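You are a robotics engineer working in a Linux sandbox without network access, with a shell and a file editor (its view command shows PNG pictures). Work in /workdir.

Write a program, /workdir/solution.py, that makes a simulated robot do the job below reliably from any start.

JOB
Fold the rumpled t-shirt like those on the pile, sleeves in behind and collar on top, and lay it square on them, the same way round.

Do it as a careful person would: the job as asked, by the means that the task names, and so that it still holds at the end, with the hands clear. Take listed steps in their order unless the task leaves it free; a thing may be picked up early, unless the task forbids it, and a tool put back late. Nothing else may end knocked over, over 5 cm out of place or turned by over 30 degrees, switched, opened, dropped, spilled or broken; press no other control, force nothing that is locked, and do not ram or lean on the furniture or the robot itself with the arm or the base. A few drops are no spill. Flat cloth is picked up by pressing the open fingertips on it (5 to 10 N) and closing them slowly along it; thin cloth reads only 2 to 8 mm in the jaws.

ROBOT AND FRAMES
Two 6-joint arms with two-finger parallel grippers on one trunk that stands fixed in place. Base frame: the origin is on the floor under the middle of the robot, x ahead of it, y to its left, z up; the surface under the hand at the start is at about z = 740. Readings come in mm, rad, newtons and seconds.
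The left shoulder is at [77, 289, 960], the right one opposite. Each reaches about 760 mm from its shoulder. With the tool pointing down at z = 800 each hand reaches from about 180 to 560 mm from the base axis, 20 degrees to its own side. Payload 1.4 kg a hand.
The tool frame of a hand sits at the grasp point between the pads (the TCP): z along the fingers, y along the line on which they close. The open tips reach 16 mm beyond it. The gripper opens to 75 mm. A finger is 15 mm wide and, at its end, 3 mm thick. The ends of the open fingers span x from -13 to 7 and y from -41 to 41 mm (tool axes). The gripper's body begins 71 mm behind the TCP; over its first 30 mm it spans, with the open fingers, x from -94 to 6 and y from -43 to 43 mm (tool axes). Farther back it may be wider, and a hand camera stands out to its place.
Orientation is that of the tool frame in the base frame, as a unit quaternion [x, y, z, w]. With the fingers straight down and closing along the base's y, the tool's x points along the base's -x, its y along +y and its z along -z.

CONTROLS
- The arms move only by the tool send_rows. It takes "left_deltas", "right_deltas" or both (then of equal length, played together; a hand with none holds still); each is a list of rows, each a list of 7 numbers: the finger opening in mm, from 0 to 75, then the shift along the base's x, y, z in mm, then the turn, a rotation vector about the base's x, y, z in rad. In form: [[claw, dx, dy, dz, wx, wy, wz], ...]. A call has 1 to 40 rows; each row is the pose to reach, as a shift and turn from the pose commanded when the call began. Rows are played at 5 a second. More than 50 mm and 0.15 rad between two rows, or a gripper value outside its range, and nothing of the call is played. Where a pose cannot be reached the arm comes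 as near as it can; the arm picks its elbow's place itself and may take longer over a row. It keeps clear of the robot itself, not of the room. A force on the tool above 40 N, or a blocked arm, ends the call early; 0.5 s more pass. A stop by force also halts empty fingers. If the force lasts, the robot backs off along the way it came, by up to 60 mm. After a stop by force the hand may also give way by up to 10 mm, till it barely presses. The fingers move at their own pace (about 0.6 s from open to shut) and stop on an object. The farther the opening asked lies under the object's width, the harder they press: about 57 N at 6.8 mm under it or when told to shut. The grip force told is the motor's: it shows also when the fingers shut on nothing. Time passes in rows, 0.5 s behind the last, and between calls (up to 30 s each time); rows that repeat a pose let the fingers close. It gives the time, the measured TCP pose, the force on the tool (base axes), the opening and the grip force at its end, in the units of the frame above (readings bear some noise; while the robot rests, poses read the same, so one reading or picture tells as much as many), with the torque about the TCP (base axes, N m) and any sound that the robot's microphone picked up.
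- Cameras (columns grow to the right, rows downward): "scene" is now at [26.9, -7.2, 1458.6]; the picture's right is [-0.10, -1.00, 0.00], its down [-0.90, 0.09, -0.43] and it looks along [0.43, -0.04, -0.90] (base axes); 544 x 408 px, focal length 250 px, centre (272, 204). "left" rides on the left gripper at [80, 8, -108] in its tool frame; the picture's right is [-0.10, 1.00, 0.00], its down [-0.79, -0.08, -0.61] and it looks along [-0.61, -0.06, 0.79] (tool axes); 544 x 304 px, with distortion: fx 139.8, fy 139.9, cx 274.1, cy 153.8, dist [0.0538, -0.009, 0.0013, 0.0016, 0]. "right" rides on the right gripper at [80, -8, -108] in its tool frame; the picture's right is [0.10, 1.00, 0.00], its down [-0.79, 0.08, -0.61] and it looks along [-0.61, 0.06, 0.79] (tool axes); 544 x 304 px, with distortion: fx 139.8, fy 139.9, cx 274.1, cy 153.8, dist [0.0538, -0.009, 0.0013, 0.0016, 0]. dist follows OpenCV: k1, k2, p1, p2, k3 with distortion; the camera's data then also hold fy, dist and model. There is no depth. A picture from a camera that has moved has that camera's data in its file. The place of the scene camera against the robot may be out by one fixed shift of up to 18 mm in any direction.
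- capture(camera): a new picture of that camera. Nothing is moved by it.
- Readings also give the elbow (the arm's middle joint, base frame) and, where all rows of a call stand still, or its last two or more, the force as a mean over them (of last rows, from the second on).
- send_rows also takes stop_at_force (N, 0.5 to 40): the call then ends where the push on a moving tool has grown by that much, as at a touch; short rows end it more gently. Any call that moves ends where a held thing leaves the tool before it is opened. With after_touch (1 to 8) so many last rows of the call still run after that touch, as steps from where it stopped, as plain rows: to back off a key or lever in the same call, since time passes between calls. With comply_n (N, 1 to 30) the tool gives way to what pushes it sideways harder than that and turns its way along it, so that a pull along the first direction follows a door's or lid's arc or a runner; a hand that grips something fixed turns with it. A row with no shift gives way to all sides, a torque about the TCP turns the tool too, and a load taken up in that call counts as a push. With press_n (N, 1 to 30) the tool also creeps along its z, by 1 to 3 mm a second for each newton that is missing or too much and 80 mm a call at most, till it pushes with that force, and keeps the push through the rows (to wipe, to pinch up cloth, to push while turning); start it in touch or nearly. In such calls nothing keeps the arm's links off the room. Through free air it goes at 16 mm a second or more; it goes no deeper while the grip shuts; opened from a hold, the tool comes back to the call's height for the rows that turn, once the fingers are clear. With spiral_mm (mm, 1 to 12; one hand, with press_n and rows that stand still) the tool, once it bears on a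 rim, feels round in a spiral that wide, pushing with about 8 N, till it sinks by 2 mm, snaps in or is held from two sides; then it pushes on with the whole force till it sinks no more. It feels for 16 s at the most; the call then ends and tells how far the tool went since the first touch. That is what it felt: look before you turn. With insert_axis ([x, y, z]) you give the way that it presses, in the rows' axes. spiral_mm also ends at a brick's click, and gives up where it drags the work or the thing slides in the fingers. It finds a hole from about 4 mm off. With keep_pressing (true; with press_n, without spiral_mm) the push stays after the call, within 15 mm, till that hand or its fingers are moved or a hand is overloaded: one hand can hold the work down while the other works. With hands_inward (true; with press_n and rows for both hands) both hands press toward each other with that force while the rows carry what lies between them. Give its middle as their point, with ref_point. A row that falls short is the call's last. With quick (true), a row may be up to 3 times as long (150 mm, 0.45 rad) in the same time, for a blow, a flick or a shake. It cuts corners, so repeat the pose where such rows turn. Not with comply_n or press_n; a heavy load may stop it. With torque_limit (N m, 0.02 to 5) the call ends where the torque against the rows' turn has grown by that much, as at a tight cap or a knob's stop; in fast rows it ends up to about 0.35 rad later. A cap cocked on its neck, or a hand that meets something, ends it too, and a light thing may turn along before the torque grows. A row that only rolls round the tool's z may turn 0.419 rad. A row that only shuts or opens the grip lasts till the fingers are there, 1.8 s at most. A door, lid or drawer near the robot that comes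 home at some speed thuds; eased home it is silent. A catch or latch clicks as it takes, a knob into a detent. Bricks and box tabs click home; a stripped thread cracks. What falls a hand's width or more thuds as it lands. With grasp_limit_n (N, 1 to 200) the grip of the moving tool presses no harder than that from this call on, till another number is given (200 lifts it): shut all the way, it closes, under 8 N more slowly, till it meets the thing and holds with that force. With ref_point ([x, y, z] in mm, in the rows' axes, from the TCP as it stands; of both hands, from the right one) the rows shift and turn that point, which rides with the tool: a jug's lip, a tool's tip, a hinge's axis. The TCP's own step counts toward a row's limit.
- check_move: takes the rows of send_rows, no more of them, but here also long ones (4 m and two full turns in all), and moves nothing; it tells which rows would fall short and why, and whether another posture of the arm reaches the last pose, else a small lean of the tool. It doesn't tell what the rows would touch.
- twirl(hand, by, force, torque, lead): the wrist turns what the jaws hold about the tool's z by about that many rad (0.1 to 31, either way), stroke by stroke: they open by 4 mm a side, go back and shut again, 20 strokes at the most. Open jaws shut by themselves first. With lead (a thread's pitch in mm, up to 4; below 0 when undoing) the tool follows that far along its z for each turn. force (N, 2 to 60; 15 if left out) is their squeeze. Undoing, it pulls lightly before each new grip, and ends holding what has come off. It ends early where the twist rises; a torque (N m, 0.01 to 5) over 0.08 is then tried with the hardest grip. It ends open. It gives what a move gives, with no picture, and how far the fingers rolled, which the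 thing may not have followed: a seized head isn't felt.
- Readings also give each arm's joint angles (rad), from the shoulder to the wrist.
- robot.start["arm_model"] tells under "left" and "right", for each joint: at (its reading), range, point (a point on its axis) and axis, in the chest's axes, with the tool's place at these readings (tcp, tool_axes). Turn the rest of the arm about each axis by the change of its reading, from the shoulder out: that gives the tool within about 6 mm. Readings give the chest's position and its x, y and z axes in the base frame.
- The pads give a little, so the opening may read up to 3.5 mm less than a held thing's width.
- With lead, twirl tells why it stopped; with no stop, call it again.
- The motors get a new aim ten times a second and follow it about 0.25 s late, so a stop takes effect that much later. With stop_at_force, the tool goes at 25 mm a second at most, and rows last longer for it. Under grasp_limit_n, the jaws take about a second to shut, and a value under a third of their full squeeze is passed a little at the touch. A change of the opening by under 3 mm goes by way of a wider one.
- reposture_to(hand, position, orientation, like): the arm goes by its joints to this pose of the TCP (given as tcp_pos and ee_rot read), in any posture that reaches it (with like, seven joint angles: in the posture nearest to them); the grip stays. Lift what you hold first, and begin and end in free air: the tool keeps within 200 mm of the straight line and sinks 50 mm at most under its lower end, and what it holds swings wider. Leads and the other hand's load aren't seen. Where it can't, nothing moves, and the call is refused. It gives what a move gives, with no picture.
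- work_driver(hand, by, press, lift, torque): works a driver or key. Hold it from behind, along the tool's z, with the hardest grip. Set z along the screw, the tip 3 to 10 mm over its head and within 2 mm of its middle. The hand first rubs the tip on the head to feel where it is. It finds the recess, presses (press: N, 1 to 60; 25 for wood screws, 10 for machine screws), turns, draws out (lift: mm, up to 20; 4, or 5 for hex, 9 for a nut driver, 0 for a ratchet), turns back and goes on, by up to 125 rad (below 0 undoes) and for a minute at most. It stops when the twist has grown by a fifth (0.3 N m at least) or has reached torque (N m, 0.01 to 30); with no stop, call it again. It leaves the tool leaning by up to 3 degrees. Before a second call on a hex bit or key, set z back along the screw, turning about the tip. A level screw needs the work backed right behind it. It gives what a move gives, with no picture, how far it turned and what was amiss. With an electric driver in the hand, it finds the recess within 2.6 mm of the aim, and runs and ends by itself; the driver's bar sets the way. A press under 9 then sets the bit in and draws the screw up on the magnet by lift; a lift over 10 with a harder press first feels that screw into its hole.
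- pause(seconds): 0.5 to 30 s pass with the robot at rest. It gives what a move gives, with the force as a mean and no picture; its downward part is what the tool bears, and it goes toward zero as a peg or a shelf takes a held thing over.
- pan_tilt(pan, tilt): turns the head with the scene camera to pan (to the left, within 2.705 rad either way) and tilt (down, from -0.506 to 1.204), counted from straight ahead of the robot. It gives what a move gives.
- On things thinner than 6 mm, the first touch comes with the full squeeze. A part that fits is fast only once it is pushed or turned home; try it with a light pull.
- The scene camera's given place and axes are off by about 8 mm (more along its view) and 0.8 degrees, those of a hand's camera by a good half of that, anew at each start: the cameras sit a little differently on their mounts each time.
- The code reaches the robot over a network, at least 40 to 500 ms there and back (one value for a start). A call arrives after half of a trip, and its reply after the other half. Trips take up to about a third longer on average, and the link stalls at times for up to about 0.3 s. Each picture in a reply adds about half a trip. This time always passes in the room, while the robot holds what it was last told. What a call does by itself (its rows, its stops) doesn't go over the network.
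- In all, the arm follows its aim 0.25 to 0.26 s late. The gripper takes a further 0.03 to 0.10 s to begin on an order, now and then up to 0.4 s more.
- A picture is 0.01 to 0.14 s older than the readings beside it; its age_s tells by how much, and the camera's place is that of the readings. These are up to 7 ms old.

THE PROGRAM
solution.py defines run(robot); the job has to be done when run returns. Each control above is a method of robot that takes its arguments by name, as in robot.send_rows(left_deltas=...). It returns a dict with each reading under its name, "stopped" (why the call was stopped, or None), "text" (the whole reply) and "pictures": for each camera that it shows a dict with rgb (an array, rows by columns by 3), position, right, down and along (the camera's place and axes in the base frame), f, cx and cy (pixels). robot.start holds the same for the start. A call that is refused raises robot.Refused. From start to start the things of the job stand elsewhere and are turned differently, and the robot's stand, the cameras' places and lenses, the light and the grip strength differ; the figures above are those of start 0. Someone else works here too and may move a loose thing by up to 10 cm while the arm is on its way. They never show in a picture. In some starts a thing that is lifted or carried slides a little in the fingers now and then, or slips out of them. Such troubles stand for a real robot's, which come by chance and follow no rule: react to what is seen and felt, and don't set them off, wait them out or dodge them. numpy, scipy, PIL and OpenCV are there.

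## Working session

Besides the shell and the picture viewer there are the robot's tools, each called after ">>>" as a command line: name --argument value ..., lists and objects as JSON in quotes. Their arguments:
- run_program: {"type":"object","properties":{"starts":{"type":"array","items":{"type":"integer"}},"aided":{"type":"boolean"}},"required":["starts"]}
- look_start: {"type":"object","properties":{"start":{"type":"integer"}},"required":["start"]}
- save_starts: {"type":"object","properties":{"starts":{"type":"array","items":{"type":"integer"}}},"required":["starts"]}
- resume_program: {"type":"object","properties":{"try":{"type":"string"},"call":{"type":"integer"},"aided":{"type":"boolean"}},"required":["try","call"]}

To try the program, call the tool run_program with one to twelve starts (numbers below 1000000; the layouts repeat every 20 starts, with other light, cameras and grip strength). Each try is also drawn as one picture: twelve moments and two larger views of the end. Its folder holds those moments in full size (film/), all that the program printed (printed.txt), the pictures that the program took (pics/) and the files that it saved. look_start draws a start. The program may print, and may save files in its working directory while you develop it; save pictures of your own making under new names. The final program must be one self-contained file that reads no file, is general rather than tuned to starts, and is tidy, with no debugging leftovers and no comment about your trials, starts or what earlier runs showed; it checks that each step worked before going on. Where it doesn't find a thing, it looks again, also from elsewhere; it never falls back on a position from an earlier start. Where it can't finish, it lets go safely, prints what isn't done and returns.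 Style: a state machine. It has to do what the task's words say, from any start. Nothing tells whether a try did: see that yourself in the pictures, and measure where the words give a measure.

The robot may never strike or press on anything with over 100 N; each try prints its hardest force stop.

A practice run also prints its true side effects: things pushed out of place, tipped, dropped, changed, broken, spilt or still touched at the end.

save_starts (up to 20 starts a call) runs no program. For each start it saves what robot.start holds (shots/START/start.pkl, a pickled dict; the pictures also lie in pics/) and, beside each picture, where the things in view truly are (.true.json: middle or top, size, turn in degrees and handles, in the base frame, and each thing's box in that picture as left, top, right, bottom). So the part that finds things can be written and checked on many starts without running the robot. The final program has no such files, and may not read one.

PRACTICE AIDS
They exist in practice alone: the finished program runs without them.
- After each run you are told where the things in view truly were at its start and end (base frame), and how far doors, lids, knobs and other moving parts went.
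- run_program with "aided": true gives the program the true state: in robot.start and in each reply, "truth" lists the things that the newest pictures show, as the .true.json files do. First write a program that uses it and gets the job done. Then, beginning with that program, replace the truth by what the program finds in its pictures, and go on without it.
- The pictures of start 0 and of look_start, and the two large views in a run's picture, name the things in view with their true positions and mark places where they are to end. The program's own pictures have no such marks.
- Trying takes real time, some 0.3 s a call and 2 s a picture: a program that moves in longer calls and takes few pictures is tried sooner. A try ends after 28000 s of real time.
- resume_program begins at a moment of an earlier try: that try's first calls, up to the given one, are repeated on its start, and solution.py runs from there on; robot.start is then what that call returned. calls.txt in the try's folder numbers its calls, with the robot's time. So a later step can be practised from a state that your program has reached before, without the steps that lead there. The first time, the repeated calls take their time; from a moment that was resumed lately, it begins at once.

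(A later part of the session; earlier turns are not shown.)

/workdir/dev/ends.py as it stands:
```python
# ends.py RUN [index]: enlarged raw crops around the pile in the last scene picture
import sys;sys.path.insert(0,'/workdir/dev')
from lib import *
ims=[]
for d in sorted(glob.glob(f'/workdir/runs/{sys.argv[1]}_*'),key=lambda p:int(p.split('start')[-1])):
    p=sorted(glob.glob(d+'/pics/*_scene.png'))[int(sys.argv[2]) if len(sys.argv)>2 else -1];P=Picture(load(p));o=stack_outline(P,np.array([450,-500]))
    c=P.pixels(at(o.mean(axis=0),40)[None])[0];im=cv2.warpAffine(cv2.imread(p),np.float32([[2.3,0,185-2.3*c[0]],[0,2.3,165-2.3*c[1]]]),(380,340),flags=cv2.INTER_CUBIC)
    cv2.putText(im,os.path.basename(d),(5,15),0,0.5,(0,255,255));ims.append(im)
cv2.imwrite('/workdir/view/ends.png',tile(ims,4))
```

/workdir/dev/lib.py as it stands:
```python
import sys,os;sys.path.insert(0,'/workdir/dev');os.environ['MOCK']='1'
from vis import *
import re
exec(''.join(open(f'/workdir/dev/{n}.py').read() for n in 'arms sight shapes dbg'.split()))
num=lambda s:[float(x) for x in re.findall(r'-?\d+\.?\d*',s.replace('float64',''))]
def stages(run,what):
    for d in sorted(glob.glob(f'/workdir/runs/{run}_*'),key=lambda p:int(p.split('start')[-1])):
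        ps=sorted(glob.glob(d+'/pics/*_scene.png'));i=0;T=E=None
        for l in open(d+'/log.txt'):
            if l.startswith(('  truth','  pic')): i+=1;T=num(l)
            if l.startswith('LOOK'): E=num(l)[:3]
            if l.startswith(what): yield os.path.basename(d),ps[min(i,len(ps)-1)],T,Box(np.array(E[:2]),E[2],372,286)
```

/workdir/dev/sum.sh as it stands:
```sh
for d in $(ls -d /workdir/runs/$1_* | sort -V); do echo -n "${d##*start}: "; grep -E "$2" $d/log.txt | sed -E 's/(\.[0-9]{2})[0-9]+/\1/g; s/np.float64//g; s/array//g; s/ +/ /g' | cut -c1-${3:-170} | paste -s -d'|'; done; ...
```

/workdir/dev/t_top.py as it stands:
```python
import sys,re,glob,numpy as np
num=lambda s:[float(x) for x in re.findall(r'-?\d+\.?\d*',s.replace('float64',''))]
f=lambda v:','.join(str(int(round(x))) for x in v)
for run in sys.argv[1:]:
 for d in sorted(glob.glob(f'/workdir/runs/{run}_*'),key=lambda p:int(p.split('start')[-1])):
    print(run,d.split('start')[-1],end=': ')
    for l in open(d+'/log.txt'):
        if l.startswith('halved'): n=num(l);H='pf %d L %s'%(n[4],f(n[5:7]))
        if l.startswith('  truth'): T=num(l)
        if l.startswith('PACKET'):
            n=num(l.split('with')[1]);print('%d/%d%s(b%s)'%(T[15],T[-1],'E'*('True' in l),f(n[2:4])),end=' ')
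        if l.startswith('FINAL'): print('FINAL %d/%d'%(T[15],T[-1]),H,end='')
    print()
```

```bash
cd /workdir; python3 dev/lay.py 041 1; python3 dev/t_top.py 041; python3 dev/ends.py 041; sh dev/sum.sh 041 "FAIL|PACKET|FINAL|Not done"
```

```text
136 18 pf 151 L 368,3 pf 151 L 368,4 
   held L -155,-124 R 87,-118 5.4 neck 161,-12 far -14,-12 bey 7,-11,-7,-1 cr 6 sh 18,-1 fs 176 lag 15 
   held L -164,-124 R 82,-118 5.1 neck 153,-7 far -1,-3 bey -18,1,-6,-1 cr 5 sh 5,0 fs 165 lag 20 
   FINAL neck 155,-4 hem 96,19 93,-31 slv 41,55 30,-54 top 815 corn -191,-124 -191,132 128,-137 154,119 far -1,-2 bey -18,1,-5,0 cr 6 sh 3,1 
137 19 pf 146 L 364,-18 pf 146 L 364,-17 
   held L -159,-120 R 98,-124 6.1 neck 166,-21 far -16,-14 bey -6,-13,-6,3 cr 5 sh 22,1 fs 154 lag 15 
   held L -168,-120 R 88,-125 6.1 neck 157,-15 far 5,-5 bey -15,7,-5,4 cr 5 sh 4,0 fs 153 lag 15 
   FINAL neck 158,-14 hem 115,28 113,-57 slv 34,38 28,-46 top 812 corn -182,133 -187,-133 134,-146 148,131 far 5,-5 bey -20,7,-4,4 cr 5 sh 3,2 
138 19 pf 146 L 363,14 pf 146 L 362,14 
   held L -162,-124 R 96,-120 5.3 neck 162,10 far -17,-9 bey -17,-8,-7,3 cr 6 sh 12,10 fs 159 lag 15 
   held L -163,-125 R 94,-119 5.0 neck 163,10 far -8,-2 bey -20,-1,-7,3 cr 6 sh 6,8 fs 166 lag 15 
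   FINAL neck 164,11 hem 123,41 97,-11 slv 31,46 33,-56 top 818 corn -175,127 -184,-132 141,-135 159,130 far -7,-2 bey -20,0,-7,4 cr 7 sh 5,9 
139 5 pf 149 L 365,-6 pf 149 L 365,-6 
   held L -175,-126 R 77,-120 6.8 neck 151,-17 far -19,-21 bey -31,-19,-3,2 cr 6 sh 0,-3 fs 139 lag 15 
   held L -163,-126 R 89,-117 6.8 neck 161,-11 far 7,-4 bey -18,8,-8,2 cr 7 sh 7,2 fs 147 lag 15 
   FINAL neck 165,-9 hem 113,55 101,-26 slv 36,48 22,-44 top 818 corn -176,146 -178,-137 145,-144 151,138 far 1,-17 bey -17,2,-9,13 cr 6 sh 10,-5 
140 5 pf 161 L 377,-18 pf 161 L 377,-17 
   held L -183,-124 R 59,-114 5.5 neck 139,26 far -12,-16 bey -50,-10,10,-4 cr 8 sh -4,14 fs 127 lag 15 
   held L -166,-122 R 76,-114 5.2 neck 157,30 far 1,2 bey -33,4,-10,-3 cr 8 sh 9,14 fs 144 lag 15 NOTE ["right hand out of reach, approached as 
   FINAL neck 158,30 hem 79,21 91,-17 slv 38,62 8,-50 top 815 corn -167,-137 -201,135 138,-97 155,140 far 0,-2 bey -33,2,-12,1 cr 9 sh 8,12 
141 19 pf 155 L 374,-2 pf 155 L 374,-2 
   held L -171,-125 R 73,-115 4.2 neck 152,0 far -17,-9 bey -29,-8,-8,-1 cr 4 sh 10,3 fs 156 lag 15 
   held L -169,-124 R 76,-115 4.2 neck 154,2 far -5,2 bey -28,3,-9,-1 cr 5 sh 7,3 fs 158 lag 15 
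   FINAL neck 156,2 hem 99,32 76,15 slv 19,74 30,-43 top 811 corn -185,-132 -191,133 129,-124 144,140 far -4,1 bey -27,2,-8,1 cr 4 sh 6,2 
142 14 pf 144 L 371,-12 pf 144 L 371,-12 
   held L -142,-127 R 100,-120 5.3 neck 165,-10 far -13,-10 bey -6,-8,-4,5 cr 4 sh 21,-8 fs 164 lag 15 
   held L -156,-129 R 89,-118 5.0 neck 156,-7 far -2,2 bey -13,2,-4,5 cr 4 sh 10,-8 fs 154 lag 15 
   FINAL neck 156,-9 hem 112,43 96,6 slv 49,75 21,-53 top 812 corn -182,136 -188,-125 133,-141 139,139 far -2,1 bey -19,2,-2,5 cr 4 sh 9,-8 
143 8 pf 150 L 373,27 pf 151 L 373,27 
   held L -154,-125 R 95,-115 5.0 neck 174,3 far -19,-17 bey 6,-14,-9,3 cr 3 sh 19,-10 fs 165 lag 15 
   held L -159,-124 R 89,-117 4.8 neck 169,4 far -2,-3 bey -3,3,-9,2 cr 4 sh 10,-10 fs 168 lag 15 
   FINAL neck 170,5 hem 102,40 105,-57 slv 24,33 26,-30 top 816 corn -179,-133 -180,129 128,-142 161,125 far -1,-3 bey -5,4,-6,4 cr 4 sh 8,-9 
144 0 left held thing left the tool; the commanded  left held thing left the tool; the commanded  pf 147 L 352,-30 pf 146 L 353,-30 pf 146 L 353,-30 pf 147 L 353,-31 left held thing left the tool; the commanded  left held thing left the tool; the commanded  
   held L -151,-126 R 109,-113 6.3 neck 172,-17 far -6,-5 bey 4,-4,-3,3 cr 11 sh 26,12 fs 173 lag 15 
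   held L -167,-125 R 94,-112 6.1 neck 157,-10 far 5,6 bey -12,8,-4,3 cr 7 sh 12,14 fs 159 lag 15 
   FINAL neck 158,-8 hem 111,15 92,-83 slv 13,47 58,-48 top 826 corn -174,131 -176,-126 146,-120 153,149 far 6,6 bey -13,8,-1,3 cr 8 sh 11,14 
145 1 pf 150 L 375,10 pf 150 L 380,11 
   held L -174,-118 R 86,-119 5.3 neck 169,-2 far -13,-14 bey -10,-6,-6,2 cr 15 sh 4,-9 fs 159 lag 15 
   held L -166,-117 R 93,-115 5.1 neck 172,4 far 0,4 bey -7,7,-8,2 cr 15 sh 12,-12 fs 156 lag 17 
   FINAL neck 174,8 hem 84,45 106,-31 slv 65,80 7,-29 top 815 corn -184,-119 -190,133 147,-124 153,142 far 0,3 bey -9,7,-8,3 cr 19 sh 11,-9 
146 11 pf 145 L 364,28 pf 145 L 364,28 
   held L -160,-123 R 99,-123 4.8 neck 159,16 far -12,-13 bey -18,-9,-9,0 cr 3 sh 8,-5 fs 162 lag 15 
   held L -155,-123 R 104,-122 4.4 neck 163,18 far -5,-7 bey -13,-3,-8,0 cr 4 sh 12,-6 fs 168 lag 16 
   FINAL neck 165,20 hem 129,46 84,19 slv 60,38 -18,-50 top 821 corn -176,-131 -184,116 152,-129 171,97 far -6,-7 bey -15,-3,-7,0 cr 4 sh 12,-8 
147 3 pf 163 L 385,4 pf 163 L 385,4 
   held L -162,-125 R 84,-114 5.2 neck 180,15 far -10,-1 bey 13,0,-5,3 cr 5 sh 38,-11 fs 193 lag 15 
   held L -188,-126 R 59,-113 4.7 neck 155,19 far -7,-3 bey -18,-2,3,2 cr 7 sh 6,-13 fs 163 lag 17 
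   FINAL neck 155,21 hem 59,33 46,8 slv 26,12 -23,-54 top 820 corn -196,-137 -220,110 126,130 135,-107 far -6,-3 bey -18,-2,4,3 cr 7 sh 4,-11 
041 136: 819/794(b0,0) 817/792(b10,9) FINAL 815/791 pf 151 L 368,4
041 137: 820/792(b0,0) 820/791(b12,10) FINAL 812/790 pf 146 L 364,-17
041 138: 821/792(b0,0) 820/791(b13,7) FINAL 818/790 pf 146 L 362,14
041 139: 818/792(b0,0) 818/790(b14,16) FINAL 818/790 pf 149 L 365,-6
041 140: 818/791(b0,0) 812/791(b9,12) FINAL 815/791 pf 161 L 377,-17
041 141: 818/792(b0,0) 818/791(b12,7) FINAL 811/790 pf 155 L 374,-2
041 142: 817/792(b0,0) 815/791(b10,8) FINAL 812/791 pf 144 L 371,-12
041 143: 820/794(b0,0) 819/793(b14,12) FINAL 816/792 pf 151 L 373,27
041 144: 829/793(b0,0) 826/792(b5,4) FINAL 826/791 pf 147 L 353,-31
041 145: 825/794(b0,0) 817/792(b10,10) FINAL 815/792 pf 150 L 380,11
041 146: 823/793(b0,0) 822/791(b9,10) FINAL 821/791 pf 145 L 364,28
041 147: 822/794(b0,0) 819/793(b8,1) FINAL 820/792 pf 163 L 385,4
136: PACKET Packet(far=([-13.5, -12.1]), beyond=([ 6.7, -11.2, -6.7, -0.8]), creases=6.09, shift=([18. , -0.7]), shoulder=(175.72)) with [-161.1 16. ] [0. 0.] 15|PACKET Packet(far=([-1.1, -2.8]), beyond=([-18.3, 0.9, -6.2, -0.8]), creases=5.20, shift=([4.9, 0.3]), shoulder=(164.66)) with [-167. 16.] [10.2 9.2] 20|FINAL Packet(far=([-1.1, -2.3]), beyond=([-18.3, 1.4, -4.8, 0.5]), creases=6.04, shift=([2.9, 1. ]), shoulder=(164.66))
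137: PACKET Packet(far=([-15.7, -13.7]), beyond=([ -6.3, -12.6, -6.2, 3.1]), creases=4.63, shift=([22.4, 1. ]), shoulder=(154.14)) with [-159.1 16. ] [0. 0.] 15|PACKET Packet(far=([ 5.3, -5.3]), beyond=([-15. , 6.6, -5.4, 3.5]), creases=4.84, shift=([ 4.2, -0.3]), shoulder=(153.14)) with [-169.6 16. ] [11.7 10.3] 15|FINAL Packet(far=([ 5.4, -5.3]), beyond=([-20.1, 6.6, -4. , 3.7]), creases=4.90, shift=([3. , 1.5]), shoulder=(153.41))
138: PACKET Packet(far=([-17.2, -9.1]), beyond=([-17.2, -8.2, -7.4, 2.7]), creases=5.74, shift=([12.3, 9.8]), shoulder=(158.70)) with [-159.2 16. ] [0. 0.] 15|PACKET Packet(far=([-7.7, -1.5]), beyond=([-19.6, -0.9, -7. , 2.7]), creases=6.41, shift=([6. , 7.5]), shoulder=(165.62)) with [-159.5 16. ] [12.7 7. ] 15|FINAL Packet(far=([-6.6, -1.5]), beyond=([-19.6, 0.2, -6.8, 3.5]), creases=6.65, shift=([5.3, 8.9]), shoulder=(164.95))
139: PACKET Packet(far=([-19.4, -21.4]), beyond=([-31.1, -18.7, -2.7, 1.6]), creases=5.95, shift=([-0.4, -3. ]), shoulder=(139.34)) with [-160.2 16. ] [0. 0.] 15|PACKET Packet(far=([ 6.8, -4.3]), beyond=([-18. , 7.9, -7.5, 1.9]), creases=6.65, shift=([6.8, 1.9]), shoulder=(147.23)) with [-147.8 16. ] [14.3 15.7] 15|FINAL Packet(far=([ 0.8, -16.6]), beyond=([-17.2, 2.4, -9. , 12.8]), creases=6.45, shift=([10.4, -5.1]), shoulder=(152.74))
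140: PACKET Packet(far=([-12.1, -15.6]), beyond=([-49.5, -10.3, 9.8, -3.5]), creases=7.60, shift=([-4.4, 13.8]), shoulder=(127.08)) with [-164.5 16. ] [0. 0.] 15|PACKET Packet(far=([0.6, 1.8]), beyond=([-33.2, 4.4, -9.8, -2.9]), creases=7.57, shift=([ 8.8, 13.5]), shoulder=(143.61)) with [-148.1 16. ] [ 9.2 11.6] 15|FINAL Packet(far=([ 0. , -1.8]), beyond=([-33.4, 2.3, -11.7, 1.1]), creases=9.07, shift=([ 8. , 12.1]), shoulder=(145.16))
141: PACKET Packet(far=([-16.8, -8.8]), beyond=([-28.6, -7.9, -7.9, -1.3]), creases=3.90, shift=([9.5, 3.1]), shoulder=(156.15)) with [-162.5 16. ] [0. 0.] 15|PACKET Packet(far=([-5. , 2.3]), beyond=([-28.3, 2.9, -9. , -0.9]), creases=4.62, shift=([7.4, 3.1]), shoulder=(157.71)) with [-160. 16.] [12.5 6.9] 15|FINAL Packet(far=([-4.3, 0.8]), beyond=([-26.9, 1.7, -7.7, 0.9]), creases=4.47, shift=([6.5, 2.1]), shoulder=(158.79))
142: PACKET Packet(far=([-13.4, -10. ]), beyond=([-6.5, -8.5, -3.5, 5.3]), creases=3.82, shift=([21. , -7.8]), shoulder=(163.58)) with [-158.6 16. ] [0. 0.] 15|PACKET Packet(far=([-1.6, 1.5]), beyond=([-13.2, 2.5, -3.9, 5.3]), creases=4.19, shift=([ 9.8, -8.4]), shoulder=(154.07)) with [-167.6 16.2] [10.1 7.7] 15|FINAL Packet(far=([-1.6, 1.3]), beyond=([-18.8, 1.8, -1.5, 4.8]), creases=4.37, shift=([ 9. , -8.2]), shoulder=(153.54))
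143: PACKET Packet(far=([-19.4, -16.7]), beyond=([ 6. , -13.5, -9.1, 3.4]), creases=3.22, shift=([19.4, -9.7]), shoulder=(165.27)) with [-160.9 16. ] [0. 0.] 15|PACKET Packet(far=([-2. , -2.6]), beyond=([-3.1, 2.9, -9.1, 2.3]), creases=3.67, shift=([ 10.3, -10.4]), shoulder=(167.99)) with [-168.3 16. ] [14.3 12.4] 15|FINAL Packet(far=([-0.9, -2.6]), beyond=([-4.9, 3.6, -5.8, 4. ]), creases=3.66, shift=([ 8.5, -8.9]), shoulder=(167.99))
144: PACKET Packet(far=([-5.7, -5.1]), beyond=([ 3.9, -4.3, -3.2, 3.1]), creases=11.27, shift=([26.5, 12.5]), shoulder=(172.61)) with [-159.6 16. ] [0. 0.] 15|PACKET Packet(far=([5.1, 6.3]), beyond=([-11.9, 7.8, -3.6, 3.1]), creases=6.60, shift=([12. , 14.4]), shoulder=(158.57)) with [-174.1 16. ] [4.7 4.3] 15|FINAL Packet(far=([6.2, 6.3]), beyond=([-13.1, 7.9, -1.1, 2.7]), creases=7.86, shift=([11.1, 14.5]), shoulder=(158.57))
145: PACKET Packet(far=([-13., -14.]), beyond=([-10.2, -6.4, -5.5, 2.2]), creases=15.30, shift=([ 4. , -9.2]), shoulder=(158.96)) with [-160.7 16. ] [0. 0.] 15|PACKET Packet(far=([-0.1, 3.5]), beyond=([-7.2, 6.8, -8.5, 2.5]), creases=14.79, shift=([ 12.5, -11.5]), shoulder=(155.51)) with [-152.7 16. ] [ 9.8 10.5] 17|FINAL Packet(far=([0.2, 2.7]), beyond=([-8.9, 6.8, -7.7, 2.9]), creases=19.09, shift=([11. , -8.7]), shoulder=(154.50))
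146: PACKET Packet(far=([-11.5, -13.1]), beyond=([-18.4, -8.9, -9.3, -0.3]), creases=3.45, shift=([ 7.6, -5.4]), shoulder=(161.58)) with [-159. 16.] [0. 0.] 15|PACKET Packet(far=([-5. , -6.8]), beyond=([-12.9, -2.8, -8.3, 0.5]), creases=3.77, shift=([12.3, -6.2]), shoulder=(167.74)) with [-154.6 16. ] [8.7 9.9] 16|FINAL Packet(far=([-5.7, -6.7]), beyond=([-14.6, -3.4, -7. , -0.3]), creases=4.14, shift=([11.6, -7.8]), shoulder=(167.74))
147: PACKET Packet(far=([-10., -1.]), beyond=([12.8, -0.5, -5.2, 3.4]), creases=5.48, shift=([ 38.1, -10.9]), shoulder=(193.45)) with [-165.3 16. ] [0. 0.] 15|PACKET Packet(far=([-6.7, -3. ]), beyond=([-17.7, -1.9, 2.8, 1.7]), creases=6.86, shift=([ 5.8, -12.7]), shoulder=(162.96)) with [-191.4 16. ] [7.7 1.4] 17|FINAL Packet(far=([-5.7, -3. ]), beyond=([-17.7, -1.9, 4. , 3.1]), creases=7.36, shift=([ 4.4, -11.1]), shoulder=(164.61))
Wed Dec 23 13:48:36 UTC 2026
```

View /workdir/view/ends.png

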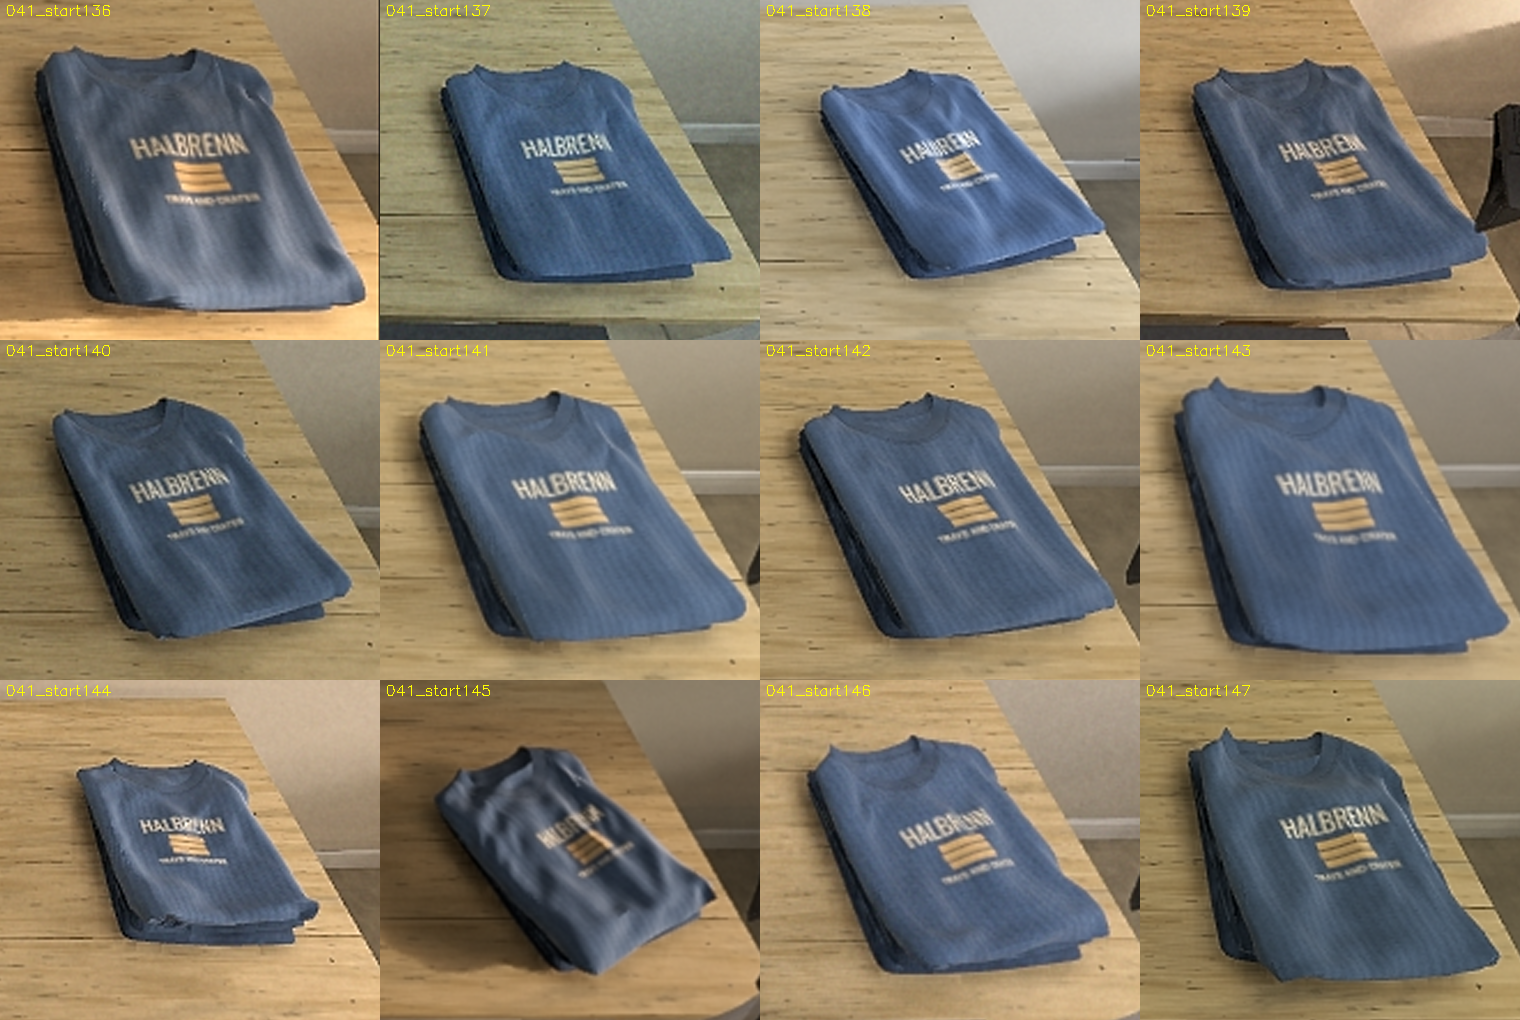

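```bash
cd /workdir; cat dev/lay.py; cat dev/dbg.py; cat dev/e.py; grep -n "TRUTH\|truth" runs/041_start147/log.txt | tail -2 | cut -c1-1500; sh dev/sum.sh 041 "STACK|STROKE"
```

```text
import sys,re,glob,numpy as np
num=lambda s:[float(x) for x in re.findall(r'-?\d+\.?\d*',s.replace('float64',''))]
f=lambda v:','.join(str(int(round(x))) for x in v)
for d in sorted(glob.glob(f'/workdir/runs/{sys.argv[1]}_*'),key=lambda p:int(p.split('start')[-1])):
    L=Rr=o=P=None;k=d.split('start')[-1]
    for l in open(d+'/log.txt'):
        if l.startswith('VAR'): print(k,re.sub("[ ':{}]",'',l[4:-1]),end=' ')
        if l.startswith('halved'): n=num(l);print('pf',int(n[4]),'L',f(n[5:7]),end=' ')
        if l.startswith(('FAIL','  NOTE')): print(re.sub(r".*\((left|right) hand\): the",r'\1',l.strip())[:45],end=' ')
        if l.startswith('  PILE'): P=num(l)[:4]
        if l.startswith('  truth'): T=num(l)
        if P is None: continue
        a=np.radians(P[3]);R=np.array([[np.cos(a),np.sin(a)],[-np.sin(a),np.cos(a)]]);loc=lambda p:f(R@(np.array(p[:2])-P[:2]))
        if l.startswith('laid l'): n=num(l);L=loc(np.add(n[:2],n[3:5]))
        if l.startswith('laid r'): n=num(l);Rr=loc(np.add(n[:2],n[3:5]));o=n[9]
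        if l.startswith('PACKET') and len(sys.argv)>2: n=num(l);print('\n   held L',L,'R',Rr,o,'neck',loc(T[12:14]),'far',f(n[:2]),'bey',f(n[2:6]),'cr',f(n[6:7]),'sh',f(n[7:9]),'fs',f(n[9:10]),'lag',f(n[-1:]),'early'*('True' in l),end='')
        if l.startswith('FINAL'):
            n=num(l);print('\n   FINAL neck',loc(T[12:14]),'hem',loc(T[0:2]),loc(T[3:5]),'slv',loc(T[6:8]),loc(T[9:11]),'top',int(T[15]),'corn',*sorted(loc(T[16+3*i:18+3*i]) for i in range(4)),'far',f(n[:2]),'bey',f(n[2:6]),'cr',f(n[6:7]),'sh',f(n[7:9]),end=' ')
    print()
import time
T0 = time.time()
np.set_printoptions(precision=1, suppress=True, linewidth=200)
SIG = np.array([[317.2, 103.4, 963.5, 307.9, -128.8, 987.9], [304.5, 138.2, 997.9, 311.2, -127.4, 963.7], [319.5, 98.1, 963.7, 300.6, -145.6, 1005.0], [307.1, 130.4, 963.4, 317.5, -104.7, 963.4], [257.9, 93.8, 1014.8, 300.7, -145.7, 985.7], [320.5, 101.1, 963.2, 343.8, -194.7, 963.2], [262.8, 78.8, 1001.2, 350.6, -182.3, 963.4], [255.1, 97.1, 1017.7, 314.6, -115.6, 963.0], [302.7, 144.1, 963.1, 257.3, -94.1, 1018.6], [306.3, 133.7, 963.1, 266.2, -59.6, 963.3], [283.3, 177.3, 998.0, 272.1, -25.4, 963.6], [256.2, 94.2, 1009.5, 339.1, -203.3, 963.1], [353.1, 179.0, 963.4, 319.6, -100.5, 963.4], [310.6, 122.2, 998.7, 249.1, -111.6, 1025.0], [324.3, 87.0, 963.3, 302.3, -141.6, 963.5], [272.0, 40.4, 963.1, 293.7, -265.2, 1009.1], [317.0, 107.1, 985.0, 292.1, -161.6, 985.8], [316.4, 114.2, 962.8, 314.2, -116.4, 963.3], [321.1, 95.9, 963.2, 300.9, -145.5, 1003.3], [315.4, 110.0, 963.4, 312.1, -120.2, 963.4]])
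def layout(robot): return int(np.argmin(np.linalg.norm(SIG - (robot.start['left_tcp_pos'] + robot.start['right_tcp_pos']), axis=1)))
import builtins, os
def print(*a):
    if os.environ.get('MOCK'): builtins.print(*a)
    else:
        with open('log.txt', 'a') as f: builtins.print(*a, file=f)


def balls(hand, tip, axes):
    q=joint_angles(hand,tip,axes);out=np.array([*toward(-SIDE[hand]*q[0]),0]);up=np.array([0,0,1.])
    sh=np.array([*arm_foot(hand),SHOULDER_Z])+20*out;el=sh+UPPER_ARM*(math.sin(q[1])*out+math.cos(q[1])*up)
    pitch=q[3]+q[1]+q[2]-math.pi/2;w=tip-182.3*axes[:,2]-41*axes[:,0];pj=w-74*(math.cos(pitch)*out-math.sin(pitch)*up)
    T=lambda *v:tip+axes@(np.array(v,float)-TIP)
    return np.array([sh,(sh+el)/2,el,(el+pj)/2,(el+3*pj)/4,pj,w,T(-44,0,-125),T(-44,0,-85),T(90,0,-112),T(-15,0,-35)])
RAD=np.array([65,55,70,55,55,60,65,55,62,38,40.])
class Bot(Arms):
    def show(s, tag='', hands=HANDS):
        for h in hands:
            print(tag, h[0], np.int_(s.tip(h)), 'err', np.int_(s.felt_tip(h) - s.tip(h)), 'F', np.int_(s.reading[h + '_ft_force']), 'open', s.reading[h + '_opening'], s.reading[h + '_gripper_force'])
    def send(s, rows, **kw):
        for h in rows[0]:
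            last = joint_angles(h, s.tip(h), s.turn[h])
            for r in rows:
                q = joint_angles(h, *r[h][:2]); m = slack(h, *r[h][:2])
                if m < 0: print('  unreachable', h, r[h][0], round(m, 2), np.degrees(q))
                elif np.abs(q - last).max() > 0.36: print('  JUMP', h, r[h][0], np.degrees(q - last))
                last = q
        if len(rows[0]) == 2:
            G = np.array([np.linalg.norm(balls('left', *r['left'][:2])[:, None] - balls('right', *r['right'][:2]), axis=2) - RAD[:, None] - RAD for r in rows])
            i = np.unravel_index(G.argmin(), G.shape)
            if G.min() < 25: print('  GAP', int(G.min()), np.array(i), rows[i[0]]['left'][0], rows[i[0]]['right'][0])
        for h in rows[0]:
            low = min(balls(h, *r[h][:2])[9, 2] for r in rows) - 30
            if low < 785: print('  CAMLOW', h, int(low), rows[-1][h][0])
        ok = super().send(rows, **kw)
        extra = [l for l in s.reading['text'].split('\n') if not l.startswith(('time_s', 'left_', 'right_', 'chest', 'head', 'left joints', 'right joints', 'stops so far'))]
        if extra: print('  NOTE', extra)
        if not ok: print('  NOTE', s.reading['stopped']); s.show('stop')
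        return ok
    def told(s, cam, r):
        s.truth = next((t for t in r.get('truth', []) if 'neck' in t), None)
        if cam == 'scene' and not s.truth: print('  pic')
        for t in r.get('truth', []):
            if 'neck' in t and cam == 'scene': print('  truth', np.int_(t['own_corners']).tolist(), 'neck', np.int_(t['neck']).tolist(), 'top', t['top_z'], 'corners', np.int_(t['corners']).tolist(), 'centre', t['centre'])
        P = sorted([t for t in r.get('truth', []) if 'neck' not in t], key=lambda t: -t['centre'][2])
        if P: print('  PILE', [(np.int_(t['centre']).tolist(), t['yaw'] + 90) for t in P])
V = {}
V = {}
def variant(robot):
    print('VAR', layout(robot), V)
118:  truth [[606, -369, 791], [578, -373, 794], [570, -354, 787], [487, -352, 780]] neck [651, -455, 781] top 820.0 corners [[724, -369, 799], [509, -97, 797], [320, -258, 797], [535, -512, 788]] centre [522.0, -305.0, 792.0]
125:  truth [[554, -462, 791], [539, -486, 793], [520, -483, 787], [469, -548, 780]] neck [649, -476, 781] top 819.0 corners [[627, -603, 788], [623, -367, 799], [276, -379, 796], [293, -625, 797]] centre [451.0, -492.0, 792.0]
136: STROKE -1 -33 0.36 204 -> [ 491.1 -338.4] -0.99|STROKE 1 -116 0.25 213 -> [ 455.1 -532.2] -0.1|STACK [ 458.3 -537.1] -0.01 333 269 home [ 454.9 -532.8] -0.1
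137: STROKE -1 -72 0.16 194 -> [ 490.4 -338.3] -1.0|STROKE 1 -112 0.07 189 -> [ 427.1 -513.2] -0.03|STACK [ 435.6 -519.1] 0.08 336 275 home [ 426.1 -513.6] -0.03
138: STROKE -1 -55 0.29 221 -> [ 518. -338.3] -1.0|STROKE 1 -131 0.23 225 -> [ 488.7 -545.4] 0.12|STACK [ 500.6 -548.7] 0.24 337 267 home [ 487.1 -546.4] 0.12
139: STROKE -1 -82 -0.0 242 -> [ 489.9 -338.2] -1.0|STROKE 1 -97 0.05 250 -> [ 384.2 -542.8] 0.05|STACK [ 395.2 -539.5] 0.15 337 269 home [ 383.1 -543.1] 0.05
140: STROKE -1 -58 0.34 173 -> [ 510.7 -338.4] -1.0|STROKE 1 -147 0.23 172 -> [ 481.1 -501.8] -0.05|STACK [ 481.5 -470.7] 0.14 324 241 home [ 479.6 -502.8] -0.05
141: STROKE -1 -29 0.34 225 -> [ 490.9 -338.4] -1.0|STROKE 1 -113 0.26 237 -> [ 448.3 -551.7] -0.09|STACK [ 452. -541.7] 0.07 331 261 home [ 447.9 -552.2] -0.09
142: STROKE -1 -56 0.23 223 -> [ 490.6 -338.4] -1.0|STROKE 1 -103 0.13 231 -> [ 438.8 -545. ] 0.05|STACK [ 440.7 -568.6] 0.12 345 275 home [ 437.9 -545.5] 0.04
143: STROKE -1 -105 -0.1 193 -> [ 489.6 -334.6] -0.99|STROKE 1 -82 -0.13 189 -> [ 381.8 -485.7] -0.06|STACK [ 408.5 -498.3] 0.02 343 276 home [ 380. -485.5] -0.06
144: STROKE -1 -8 0.42 204 -> [ 562.6 -341.3] -0.9|STROKE 1 -159 -0.17 145 -> [ 532.3 -477.1] 0.46|STROKE -1 -99 0.42 112 -> [ 550.6 -339.2] -0.97|STROKE 1 -129 0.39 209 -> [ 541.6 -538.2] -0.18|STACK [ 545.8 -523. ] 0.01 342 270 home [ 537.9 -539.5] -0.19
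145: STROKE -1 -83 0.22 204 -> [ 503. -338.3] -1.0|STROKE 1 -138 0.18 215 -> [ 473. -526.7] 0.23|STACK [ 475.8 -503.3] 0.4 352 253 home [ 472.4 -527.4] 0.23
146: STROKE -1 -80 0.14 195 -> [ 490.4 -338.3] -1.0|STROKE 1 -109 0.1 213 -> [ 429.8 -514.2] 0.04|STACK [ 438.9 -519.5] 0.13 337 262 home [ 429.1 -514.7] 0.04
147: STROKE -1 -47 0.37 165 -> [ 531.4 -338.4] -0.99|STROKE 1 -127 0.22 165 -> [ 503.8 -494.2] -0.14|STACK [ 502.2 -506.6] -0.03 346 266 home [ 500. -495.4] -0.15
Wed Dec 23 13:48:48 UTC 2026
```

```bash
cd /workdir; cat dev/shapes.py
```

```text
class Offsets:
    """Learns, from the hand cameras, how far a hand lies in the scene camera's plan view from where it is read."""

    SPREAD = np.array([20, 20] + [0.015] * 4 + [4, 4, 5, 5] * 2)  # the camera's shift and skew, each arm's own errors

    def __init__(self):
        self.sightings, self.errors = [], np.zeros(len(self.SPREAD))

    def effects(self, hand, point):
        out = toward(bearing(hand, point))
        arm = np.column_stack([np.eye(2), out, across(out)])
        skew = np.kron(np.eye(2), np.asarray(point[:2]) - [450, 0])
        return np.hstack([np.eye(2), skew, *(arm * (h == hand) for h in HANDS)]) * self.SPREAD

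    def add(self, hand, point, offset, sureness):
        weight = np.linalg.inv(np.linalg.inv(sureness) + 5.0**2 * np.eye(2))
        self.sightings.append((self.effects(hand, point), offset, weight))
        for _ in range(20):
            normal, pull = np.eye(len(self.errors)), np.zeros(len(self.errors))
            for effects, seen, weight in self.sightings:
                miss = seen - effects @ self.errors
                trusted = weight / (1 + miss @ weight @ miss / 4)
                normal += effects.T @ trusted @ effects
                pull += effects.T @ trusted @ seen
            self.errors = np.linalg.solve(normal, pull)

    def get(self, hand, point):
        return self.effects(hand, point) @ self.errors


# ---------------------------------------------------------------- shapes

SHIRT_WIDTH, NECK_HALF = 478.0, 74.0
PILE_WIDTH, PILE_LENGTH, PILE_HEIGHT = 286.0, 372.0, 39.0
PACKET_HEIGHT = PILE_HEIGHT + 26
PRINT_BACK = 43.0  # how far the print of a folded shirt lies behind its middle


@dataclass
class Box:
    """A rectangle on the table; its length lies along the heading yaw."""
    centre: np.ndarray
    yaw: float
    length: float
    width: float

    def point(self, ahead, left):
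        return self.centre + ahead * toward(self.yaw) + left * across(toward(self.yaw))

    def local(self, points):
        return (points - self.centre) @ np.array([toward(self.yaw), across(toward(self.yaw))]).T

    def corners(self, margin=0.0):
        return np.array([self.point(a * (self.length / 2 + margin), b * (self.width / 2 + margin))
                         for a, b in ((1, 1), (-1, 1), (-1, -1), (1, -1))])


def fit_box(outline, yaw):
    """The rectangle that runs along most of an outline, its length nearest to the heading yaw."""
    turned = math.radians(cv2.minAreaRect(np.float32(outline))[2])
    yaw += wrap(4 * (turned - yaw)) / 4
    rough = Box(outline.mean(axis=0), yaw, 0, 0)
    low, high = np.percentile(rough.local(outline), [7, 93], axis=0)

    def misses(p):
        return (np.abs(Box(p[:2], *p[2:]).local(outline)) - p[3:] / 2).max(axis=1)

    p = least_squares(misses, [*rough.point(*(low + high) / 2), yaw, *(high - low)],
                      loss="cauchy", f_scale=6.0, x_scale=[1, 1, 0.005, 1, 1]).x
    return Box(p[:2], *p[2:])


def evenly(outline):
    """The outline with a point for each mm."""
    closed = gaussian_filter1d(outline, 1.0, axis=0, mode="wrap")[[*range(len(outline)), 0]]
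    way = np.concatenate([[0], np.cumsum(np.linalg.norm(np.diff(closed, axis=0), axis=1))])
    return np.column_stack([np.interp(np.arange(way[-1]), way, c) for c in closed.T])


def fit_line(points):
    """A point on the line, its direction from the first point to the last, and how far the points stray."""
    middle = points.mean(axis=0)
    direction = np.linalg.svd(points - middle, full_matrices=False)[2][0]
    direction *= np.sign(direction @ (points[-1] - points[0]))
    return middle, direction, float(np.std((points - middle) @ across(direction)))


def crossing(p, d, q, e):
    return p + d * ((q - p) @ across(e)) / (d @ across(e))


@dataclass
class Side:
    """A side of the shirt: its hem corner and the directions up the side seam and into the cloth."""
    corner: np.ndarray
    up: np.ndarray
    inward: np.ndarray
    stray: float
    beyond: np.ndarray  # the outline from the corner on, up the seam and round the sleeve


def find_sides(outline):
    """The square corners of an outline from which a straight edge as long as a side seam starts, straightest first."""
    line, sides = evenly(outline), []
    before, after = line - np.roll(line, 35, 0), np.roll(line, -35, 0) - line
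    bend = np.arctan2(np.sum(across(before) * after, axis=1), np.sum(before * after, axis=1))
    for i in np.flatnonzero((bend > 1.0) & (bend == maximum_filter1d(bend, 71, mode="wrap"))):
        for way in (1, -1):
            path = line[(i + way * np.arange(len(line))) % len(line)]
            hem, foot, seam = fit_line(path[-8:-50:-1]), fit_line(path[8:80]), fit_line(path[10:310])
            if abs(hem[1] @ foot[1]) < 0.45:
                sides.append(Side(crossing(*hem[:2], *foot[:2]), seam[1], way * across(seam[1]), seam[2], path))
    return sorted(sides, key=lambda side: side.stray)


def find_print(picture, height, within):
    """The middle of the orange block printed on the chest, if it shows inside this outline."""
    ink = np.clip(-picture.plan(picture.tint, height), 0, 1) * (depth_in(filled(within)) > 8)
    blurred = cv2.GaussianBlur(np.float32(ink), (0, 0), 15 / CELL)
    if blurred.max() < 0.27:
        return None
    near = np.linalg.norm(PLAN - PLAN.reshape(-1, 2)[blurred.argmax()], axis=2) < 50
    block = np.clip(ink - 0.8 * blurred.max(), 0, 0.4 * blurred.max()) * near
    return np.average(PLAN.reshape(-1, 2), axis=0, weights=block.ravel())


def footprint(picture, height):
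    """The plan view of what stands this high, free of what its height adds in a slanting view."""
    both = picture.cloth_at(height - 5) & picture.cloth_at(5)
    return cv2.morphologyEx(np.uint8(both), cv2.MORPH_OPEN, disc(6)) > 0


def find_pile(picture, shirt=None):
    """The top shirt of the pile, heading toward its collar; the loose shirt's outline helps where the two touch."""
    found = outlines(footprint(picture, PILE_HEIGHT), 50000)
    if shirt is not None:
        found += outlines(footprint(picture, PILE_HEIGHT) & (depth_in(filled(shirt)) < -10), 50000)
    for outline in found:
        box = max((fit_box(outline, yaw) for yaw in (0, math.pi / 2)), key=lambda b: b.length)
        beyond = (np.abs(box.local(outline)) - [box.length / 2, box.width / 2]).max()
        if abs(box.length - 342) > 30 or abs(box.width - 275) > 30 or beyond > 30:
            continue
        middle = find_print(picture, PILE_HEIGHT, box.corners(-30))
        if middle is not None:
            yaw = wrap(box.yaw + math.pi * (box.local(middle)[0] > 0))
            return Box(middle + PRINT_BACK * toward(yaw), yaw, PILE_LENGTH, PILE_WIDTH)
    return None


def find_shirt(picture, pile):
    """The outline of the cloth that lies beside the pile."""
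    corners = pile.corners(20)
    shadows = hit(picture.place, np.array([at(c, PILE_HEIGHT) for c in corners]) - picture.place, 4)
    hidden = filled(cv2.convexHull(np.float32([*corners, *shadows]))[:, 0])
    found = outlines(picture.cloth_at(4) & ~hidden, 15000)
    return found[0] if found else None


def way_out(depth, start, direction):
    """How far it is from a point in a shape to its edge."""
    return float(np.argmax(sample(depth, start + np.arange(600)[:, None] * direction) < 0))


def rear_edge(depth, inside, yaw, half_width):
    """The straight edge behind a point in a shape, as a frame that heads into the shape, and how far it strays."""
    starts = [Box(inside, yaw, 0, 0).point(0, left) for left in np.linspace(-half_width, half_width, 17)]
    middle, along, stray = fit_line(np.array([p - way_out(depth, p, -toward(yaw)) * toward(yaw) for p in starts]))
    return Box(middle, heading(-across(along)), 0, 0), stray


def hem_spots(picture, shirt):
    """Where to pinch the two corners of the hem: the foot of the straightest seam and the corner a hem's length on."""
    chest = find_print(picture, 4, shirt)
    sides = [side for side in find_sides(shirt) if chest is None or np.linalg.norm(side.corner - chest) > 380]
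    for side, other in product([side for side in sides if side.stray < 15] or sides[:1], sides):
        hem_length = np.argmin(np.linalg.norm(side.beyond[::-1] - other.corner, axis=1))
        if abs(hem_length - SHIRT_WIDTH) < 60 and abs(side.corner[1] - other.corner[1]) > 220:
            spots = [s.beyond[0] + 32 * unit(s.beyond[40] + s.beyond[-40] - 2 * s.beyond[0]) for s in (side, other)]
            return dict(zip(HANDS, sorted(spots, key=lambda p: -p[1])))
    return None


def waist_spots(picture, shirt):
    """Where to pinch the two seams of a shirt spread with its hem toward the robot, to fold it to the pile's length."""
    depth = depth_in(filled(shirt))
    near = shirt[shirt[:, 0] < shirt[:, 0].min() + 250]
    hem, stray = rear_edge(depth, (near.min(axis=0) + near.max(axis=0)) / 2, 0.0, 175)
    hull = cv2.convexHull(np.float32(shirt - [15, 0]))
    chest = cv2.intersectConvexConvex(hull, np.float32(Box(hem.point(425, 0), hem.yaw, 140, 220).corners()))[1]
    middle = None if chest is None else find_print(picture, 4, chest[:, 0])
    ahead = 282 + (0 if middle is None else np.clip(0.7 * (hem.local(middle)[0] - 425), -25, 15))
    waist, left = hem.point(ahead, 0), across(toward(hem.yaw))
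    seams = {hand: way_out(depth, waist, SIDE[hand] * left) for hand in HANDS}
    print('waist', hem.centre, round(hem.yaw, 2), round(stray, 1), seams, int(ahead), None if middle is None else hem.local(middle))  # DEV
    flat = min(seams.values()) > 160 and 380 < sum(seams.values()) < 580 and hem.local(shirt)[:, 0].max() > 430
    if not flat or stray > 15 or abs(hem.yaw) > 0.3:
        return None
    return {h: hem.point(ahead + 8 * SIDE[h], SIDE[h] * (min(seams[h], SHIRT_WIDTH / 2) - 22)) for h in HANDS}


@dataclass
class Halved:
    """A shirt folded once, print up: a frame on its fold behind the print, and two places in that frame."""
    fold: Box
    collar_tip: np.ndarray  # the right one
    print_ahead: float


def find_halved(picture, shirt, yaw):
    depth, middle = depth_in(filled(shirt)), find_print(picture, 8, shirt)
    if middle is None:
        return None
    fold, stray = rear_edge(depth, middle - 40 * toward(yaw), yaw, 130)
    ahead, left = fold.local(middle)
    fold.centre = fold.point(0, left)
    edge = fold.local(shirt)
    edge = edge[np.abs(edge[:, 1] + NECK_HALF) < 64]
    if stray > 10 or abs(wrap(fold.yaw - yaw)) > 0.3 or abs(edge[:, 0].max(initial=0) - PILE_LENGTH) > 60:
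        return None
    collar_tip = edge[edge[:, 0] > edge[:, 0].max() - 4].mean(axis=0)
    print('halved', fold.centre, round(fold.yaw, 2), 'stray', round(stray, 1), 'print', int(ahead), 'collar', collar_tip + [0, 74], 0, 0)  # DEV
    return Halved(fold, collar_tip, ahead)


@dataclass
class Packet:
    """How the folded shirt lies on the pile, in the pile's frame."""
    far: np.ndarray  # how far its left edge lies beyond the pile's, near the fold and near the shoulder
    beyond: np.ndarray  # how far anything lies beyond the pile's collar end, left side, fold and right side
    creases: float  # DEV
    shift: np.ndarray  # of its print from that of the shirt below, None if it does not show
    shoulder: float  # how far ahead its left shoulder reaches


def stack_outline(picture, near):
    found = outlines(footprint(picture, PACKET_HEIGHT), 30000)
    return min(found, key=lambda outline: np.linalg.norm(outline.mean(axis=0) - near), default=None)


def find_packet(picture, pile):
    outline = stack_outline(picture, pile.centre)
    if outline is None:
        return None
    middle = find_print(picture, PACKET_HEIGHT, Box(pile.point(-PRINT_BACK, 0), pile.yaw, 220, 220).corners())
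    edge, half = pile.local(outline), np.array([pile.length, pile.width]) / 2
    far = [np.mean([edge[np.abs(edge[:, 0] - ahead - step) < 5, 1].max(initial=0) for step in (-25, 0, 25)])
           for ahead in (-110, 80)]
    shade = cv2.GaussianBlur(picture.plan(np.log(picture.light), PACKET_HEIGHT), (0, 0), 3 / CELL)
    slope = np.hypot(*np.gradient(shade)) / CELL
    plain = filled(Box(pile.point(-25, 15), pile.yaw, 270, 200).corners())
    plain &= ~filled(Box(pile.point(12 - PRINT_BACK, 0) if middle is None else middle + 12 * toward(pile.yaw), pile.yaw, 135, 150).corners())
    plain &= depth_in(picture.plan(picture.tint, PACKET_HEIGHT) > -0.3) > 14
    creases = float(np.sqrt(np.mean(slope[plain] ** 2)) * 1000) if plain.any() else math.inf
    return Packet(far - half[1], np.ravel([edge.max(axis=0) - half, -edge.min(axis=0) - half]), creases,
                  None if middle is None else pile.local(middle) + [PRINT_BACK, 0], edge[edge[:, 1] > 108, 0].max(initial=0))


def find_stack(picture, expected):
    """The pile with the folded shirt on it, as a frame at the middle of that shirt's print."""
    outline = stack_outline(picture, expected.centre)
    if outline is None:
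        return None
    box = fit_box(outline, expected.yaw)
    middle = find_print(picture, PACKET_HEIGHT, box.corners(-25))
    return replace(box, centre=box.point(-35, 0) if middle is None else middle)


# ---------------------------------------------------------------- sliding the pile

PILE_GYRATION = 18800.0  # mm²: a push that passes the middle at a distance d bends its way by d / this per mm


@dataclass
class Stroke:
    """A push on the pile's left (1) or right (-1) side, so far ahead of its middle and so far off square."""
    side: int
    ahead: float
    slant: float
    way: float

    def pile_after(self, pile, share=1.0):
        push = self.slant - self.side * math.pi / 2
        turn = across([self.ahead, self.side * pile.width / 2]) @ toward(push) * self.way * share / PILE_GYRATION
        chord = self.way * share * np.sinc(turn / 2 / math.pi)
        return replace(pile, centre=pile.centre + chord * toward(pile.yaw + push + turn / 2), yaw=pile.yaw + turn)

    def finger(self, pile, share, gap):
        """Where the finger is, gap off the pile's side, and the heading that this side faces."""
        pile = self.pile_after(pile, share)
        return pile.point(self.ahead, self.side * (pile.width / 2 + gap)), pile.yaw + self.side * math.pi / 2

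    def lack_of_room(self, pile):
        """By how much the finger would come too near to the robot, and too far from it."""
        path = np.array([self.finger(pile, share, gap)[0] for share, gap in ((0, 40), (0.35, 0), (0.7, 0), (1, 10))])
        away = np.linalg.norm(path - arm_foot("right"), axis=1)
        return np.maximum([255 - path[:, 0].min(), 235 - away.min(), (away.max() - (550 if self.side > 0 else 600)) / 2], 0)


def plan_stroke(pile, goal):
    """The first of the one or two strokes that bring the pile nearest to the goal."""
    def misses(p, sides):
        moved, lacks = pile, []
        for stroke in (Stroke(side, *p[3 * i:3 * i + 3]) for i, side in enumerate(sides)):
            lacks += [*stroke.lack_of_room(moved), 0.02 * stroke.ahead, 25 * stroke.slant, 0.03 * stroke.way]
            moved = stroke.pile_after(moved)
        return np.array([*(moved.centre - goal.centre), 150 * wrap(moved.yaw - goal.yaw), *lacks])

    plans = []
    for sides in ((1,), (-1,), (1, -1), (-1, 1)):
        limits = [[-160, -0.42, 5] * len(sides), [140, 0.42, 330] * len(sides)]
        if len(sides) == 2 and sides[0] * pile.local(goal.centre)[1] > 0:
            limits[1][2] = 70
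        fit = least_squares(misses, [0, 0, 50] * len(sides), bounds=limits, x_scale=[50, 0.2, 50] * len(sides),
                            args=(sides,), max_nfev=40)
        plans.append((np.linalg.norm(fit.fun) + 14 * len(sides), Stroke(sides[0], *fit.x[:3])))
    return min(plans, key=lambda plan: plan[0])[1]
```

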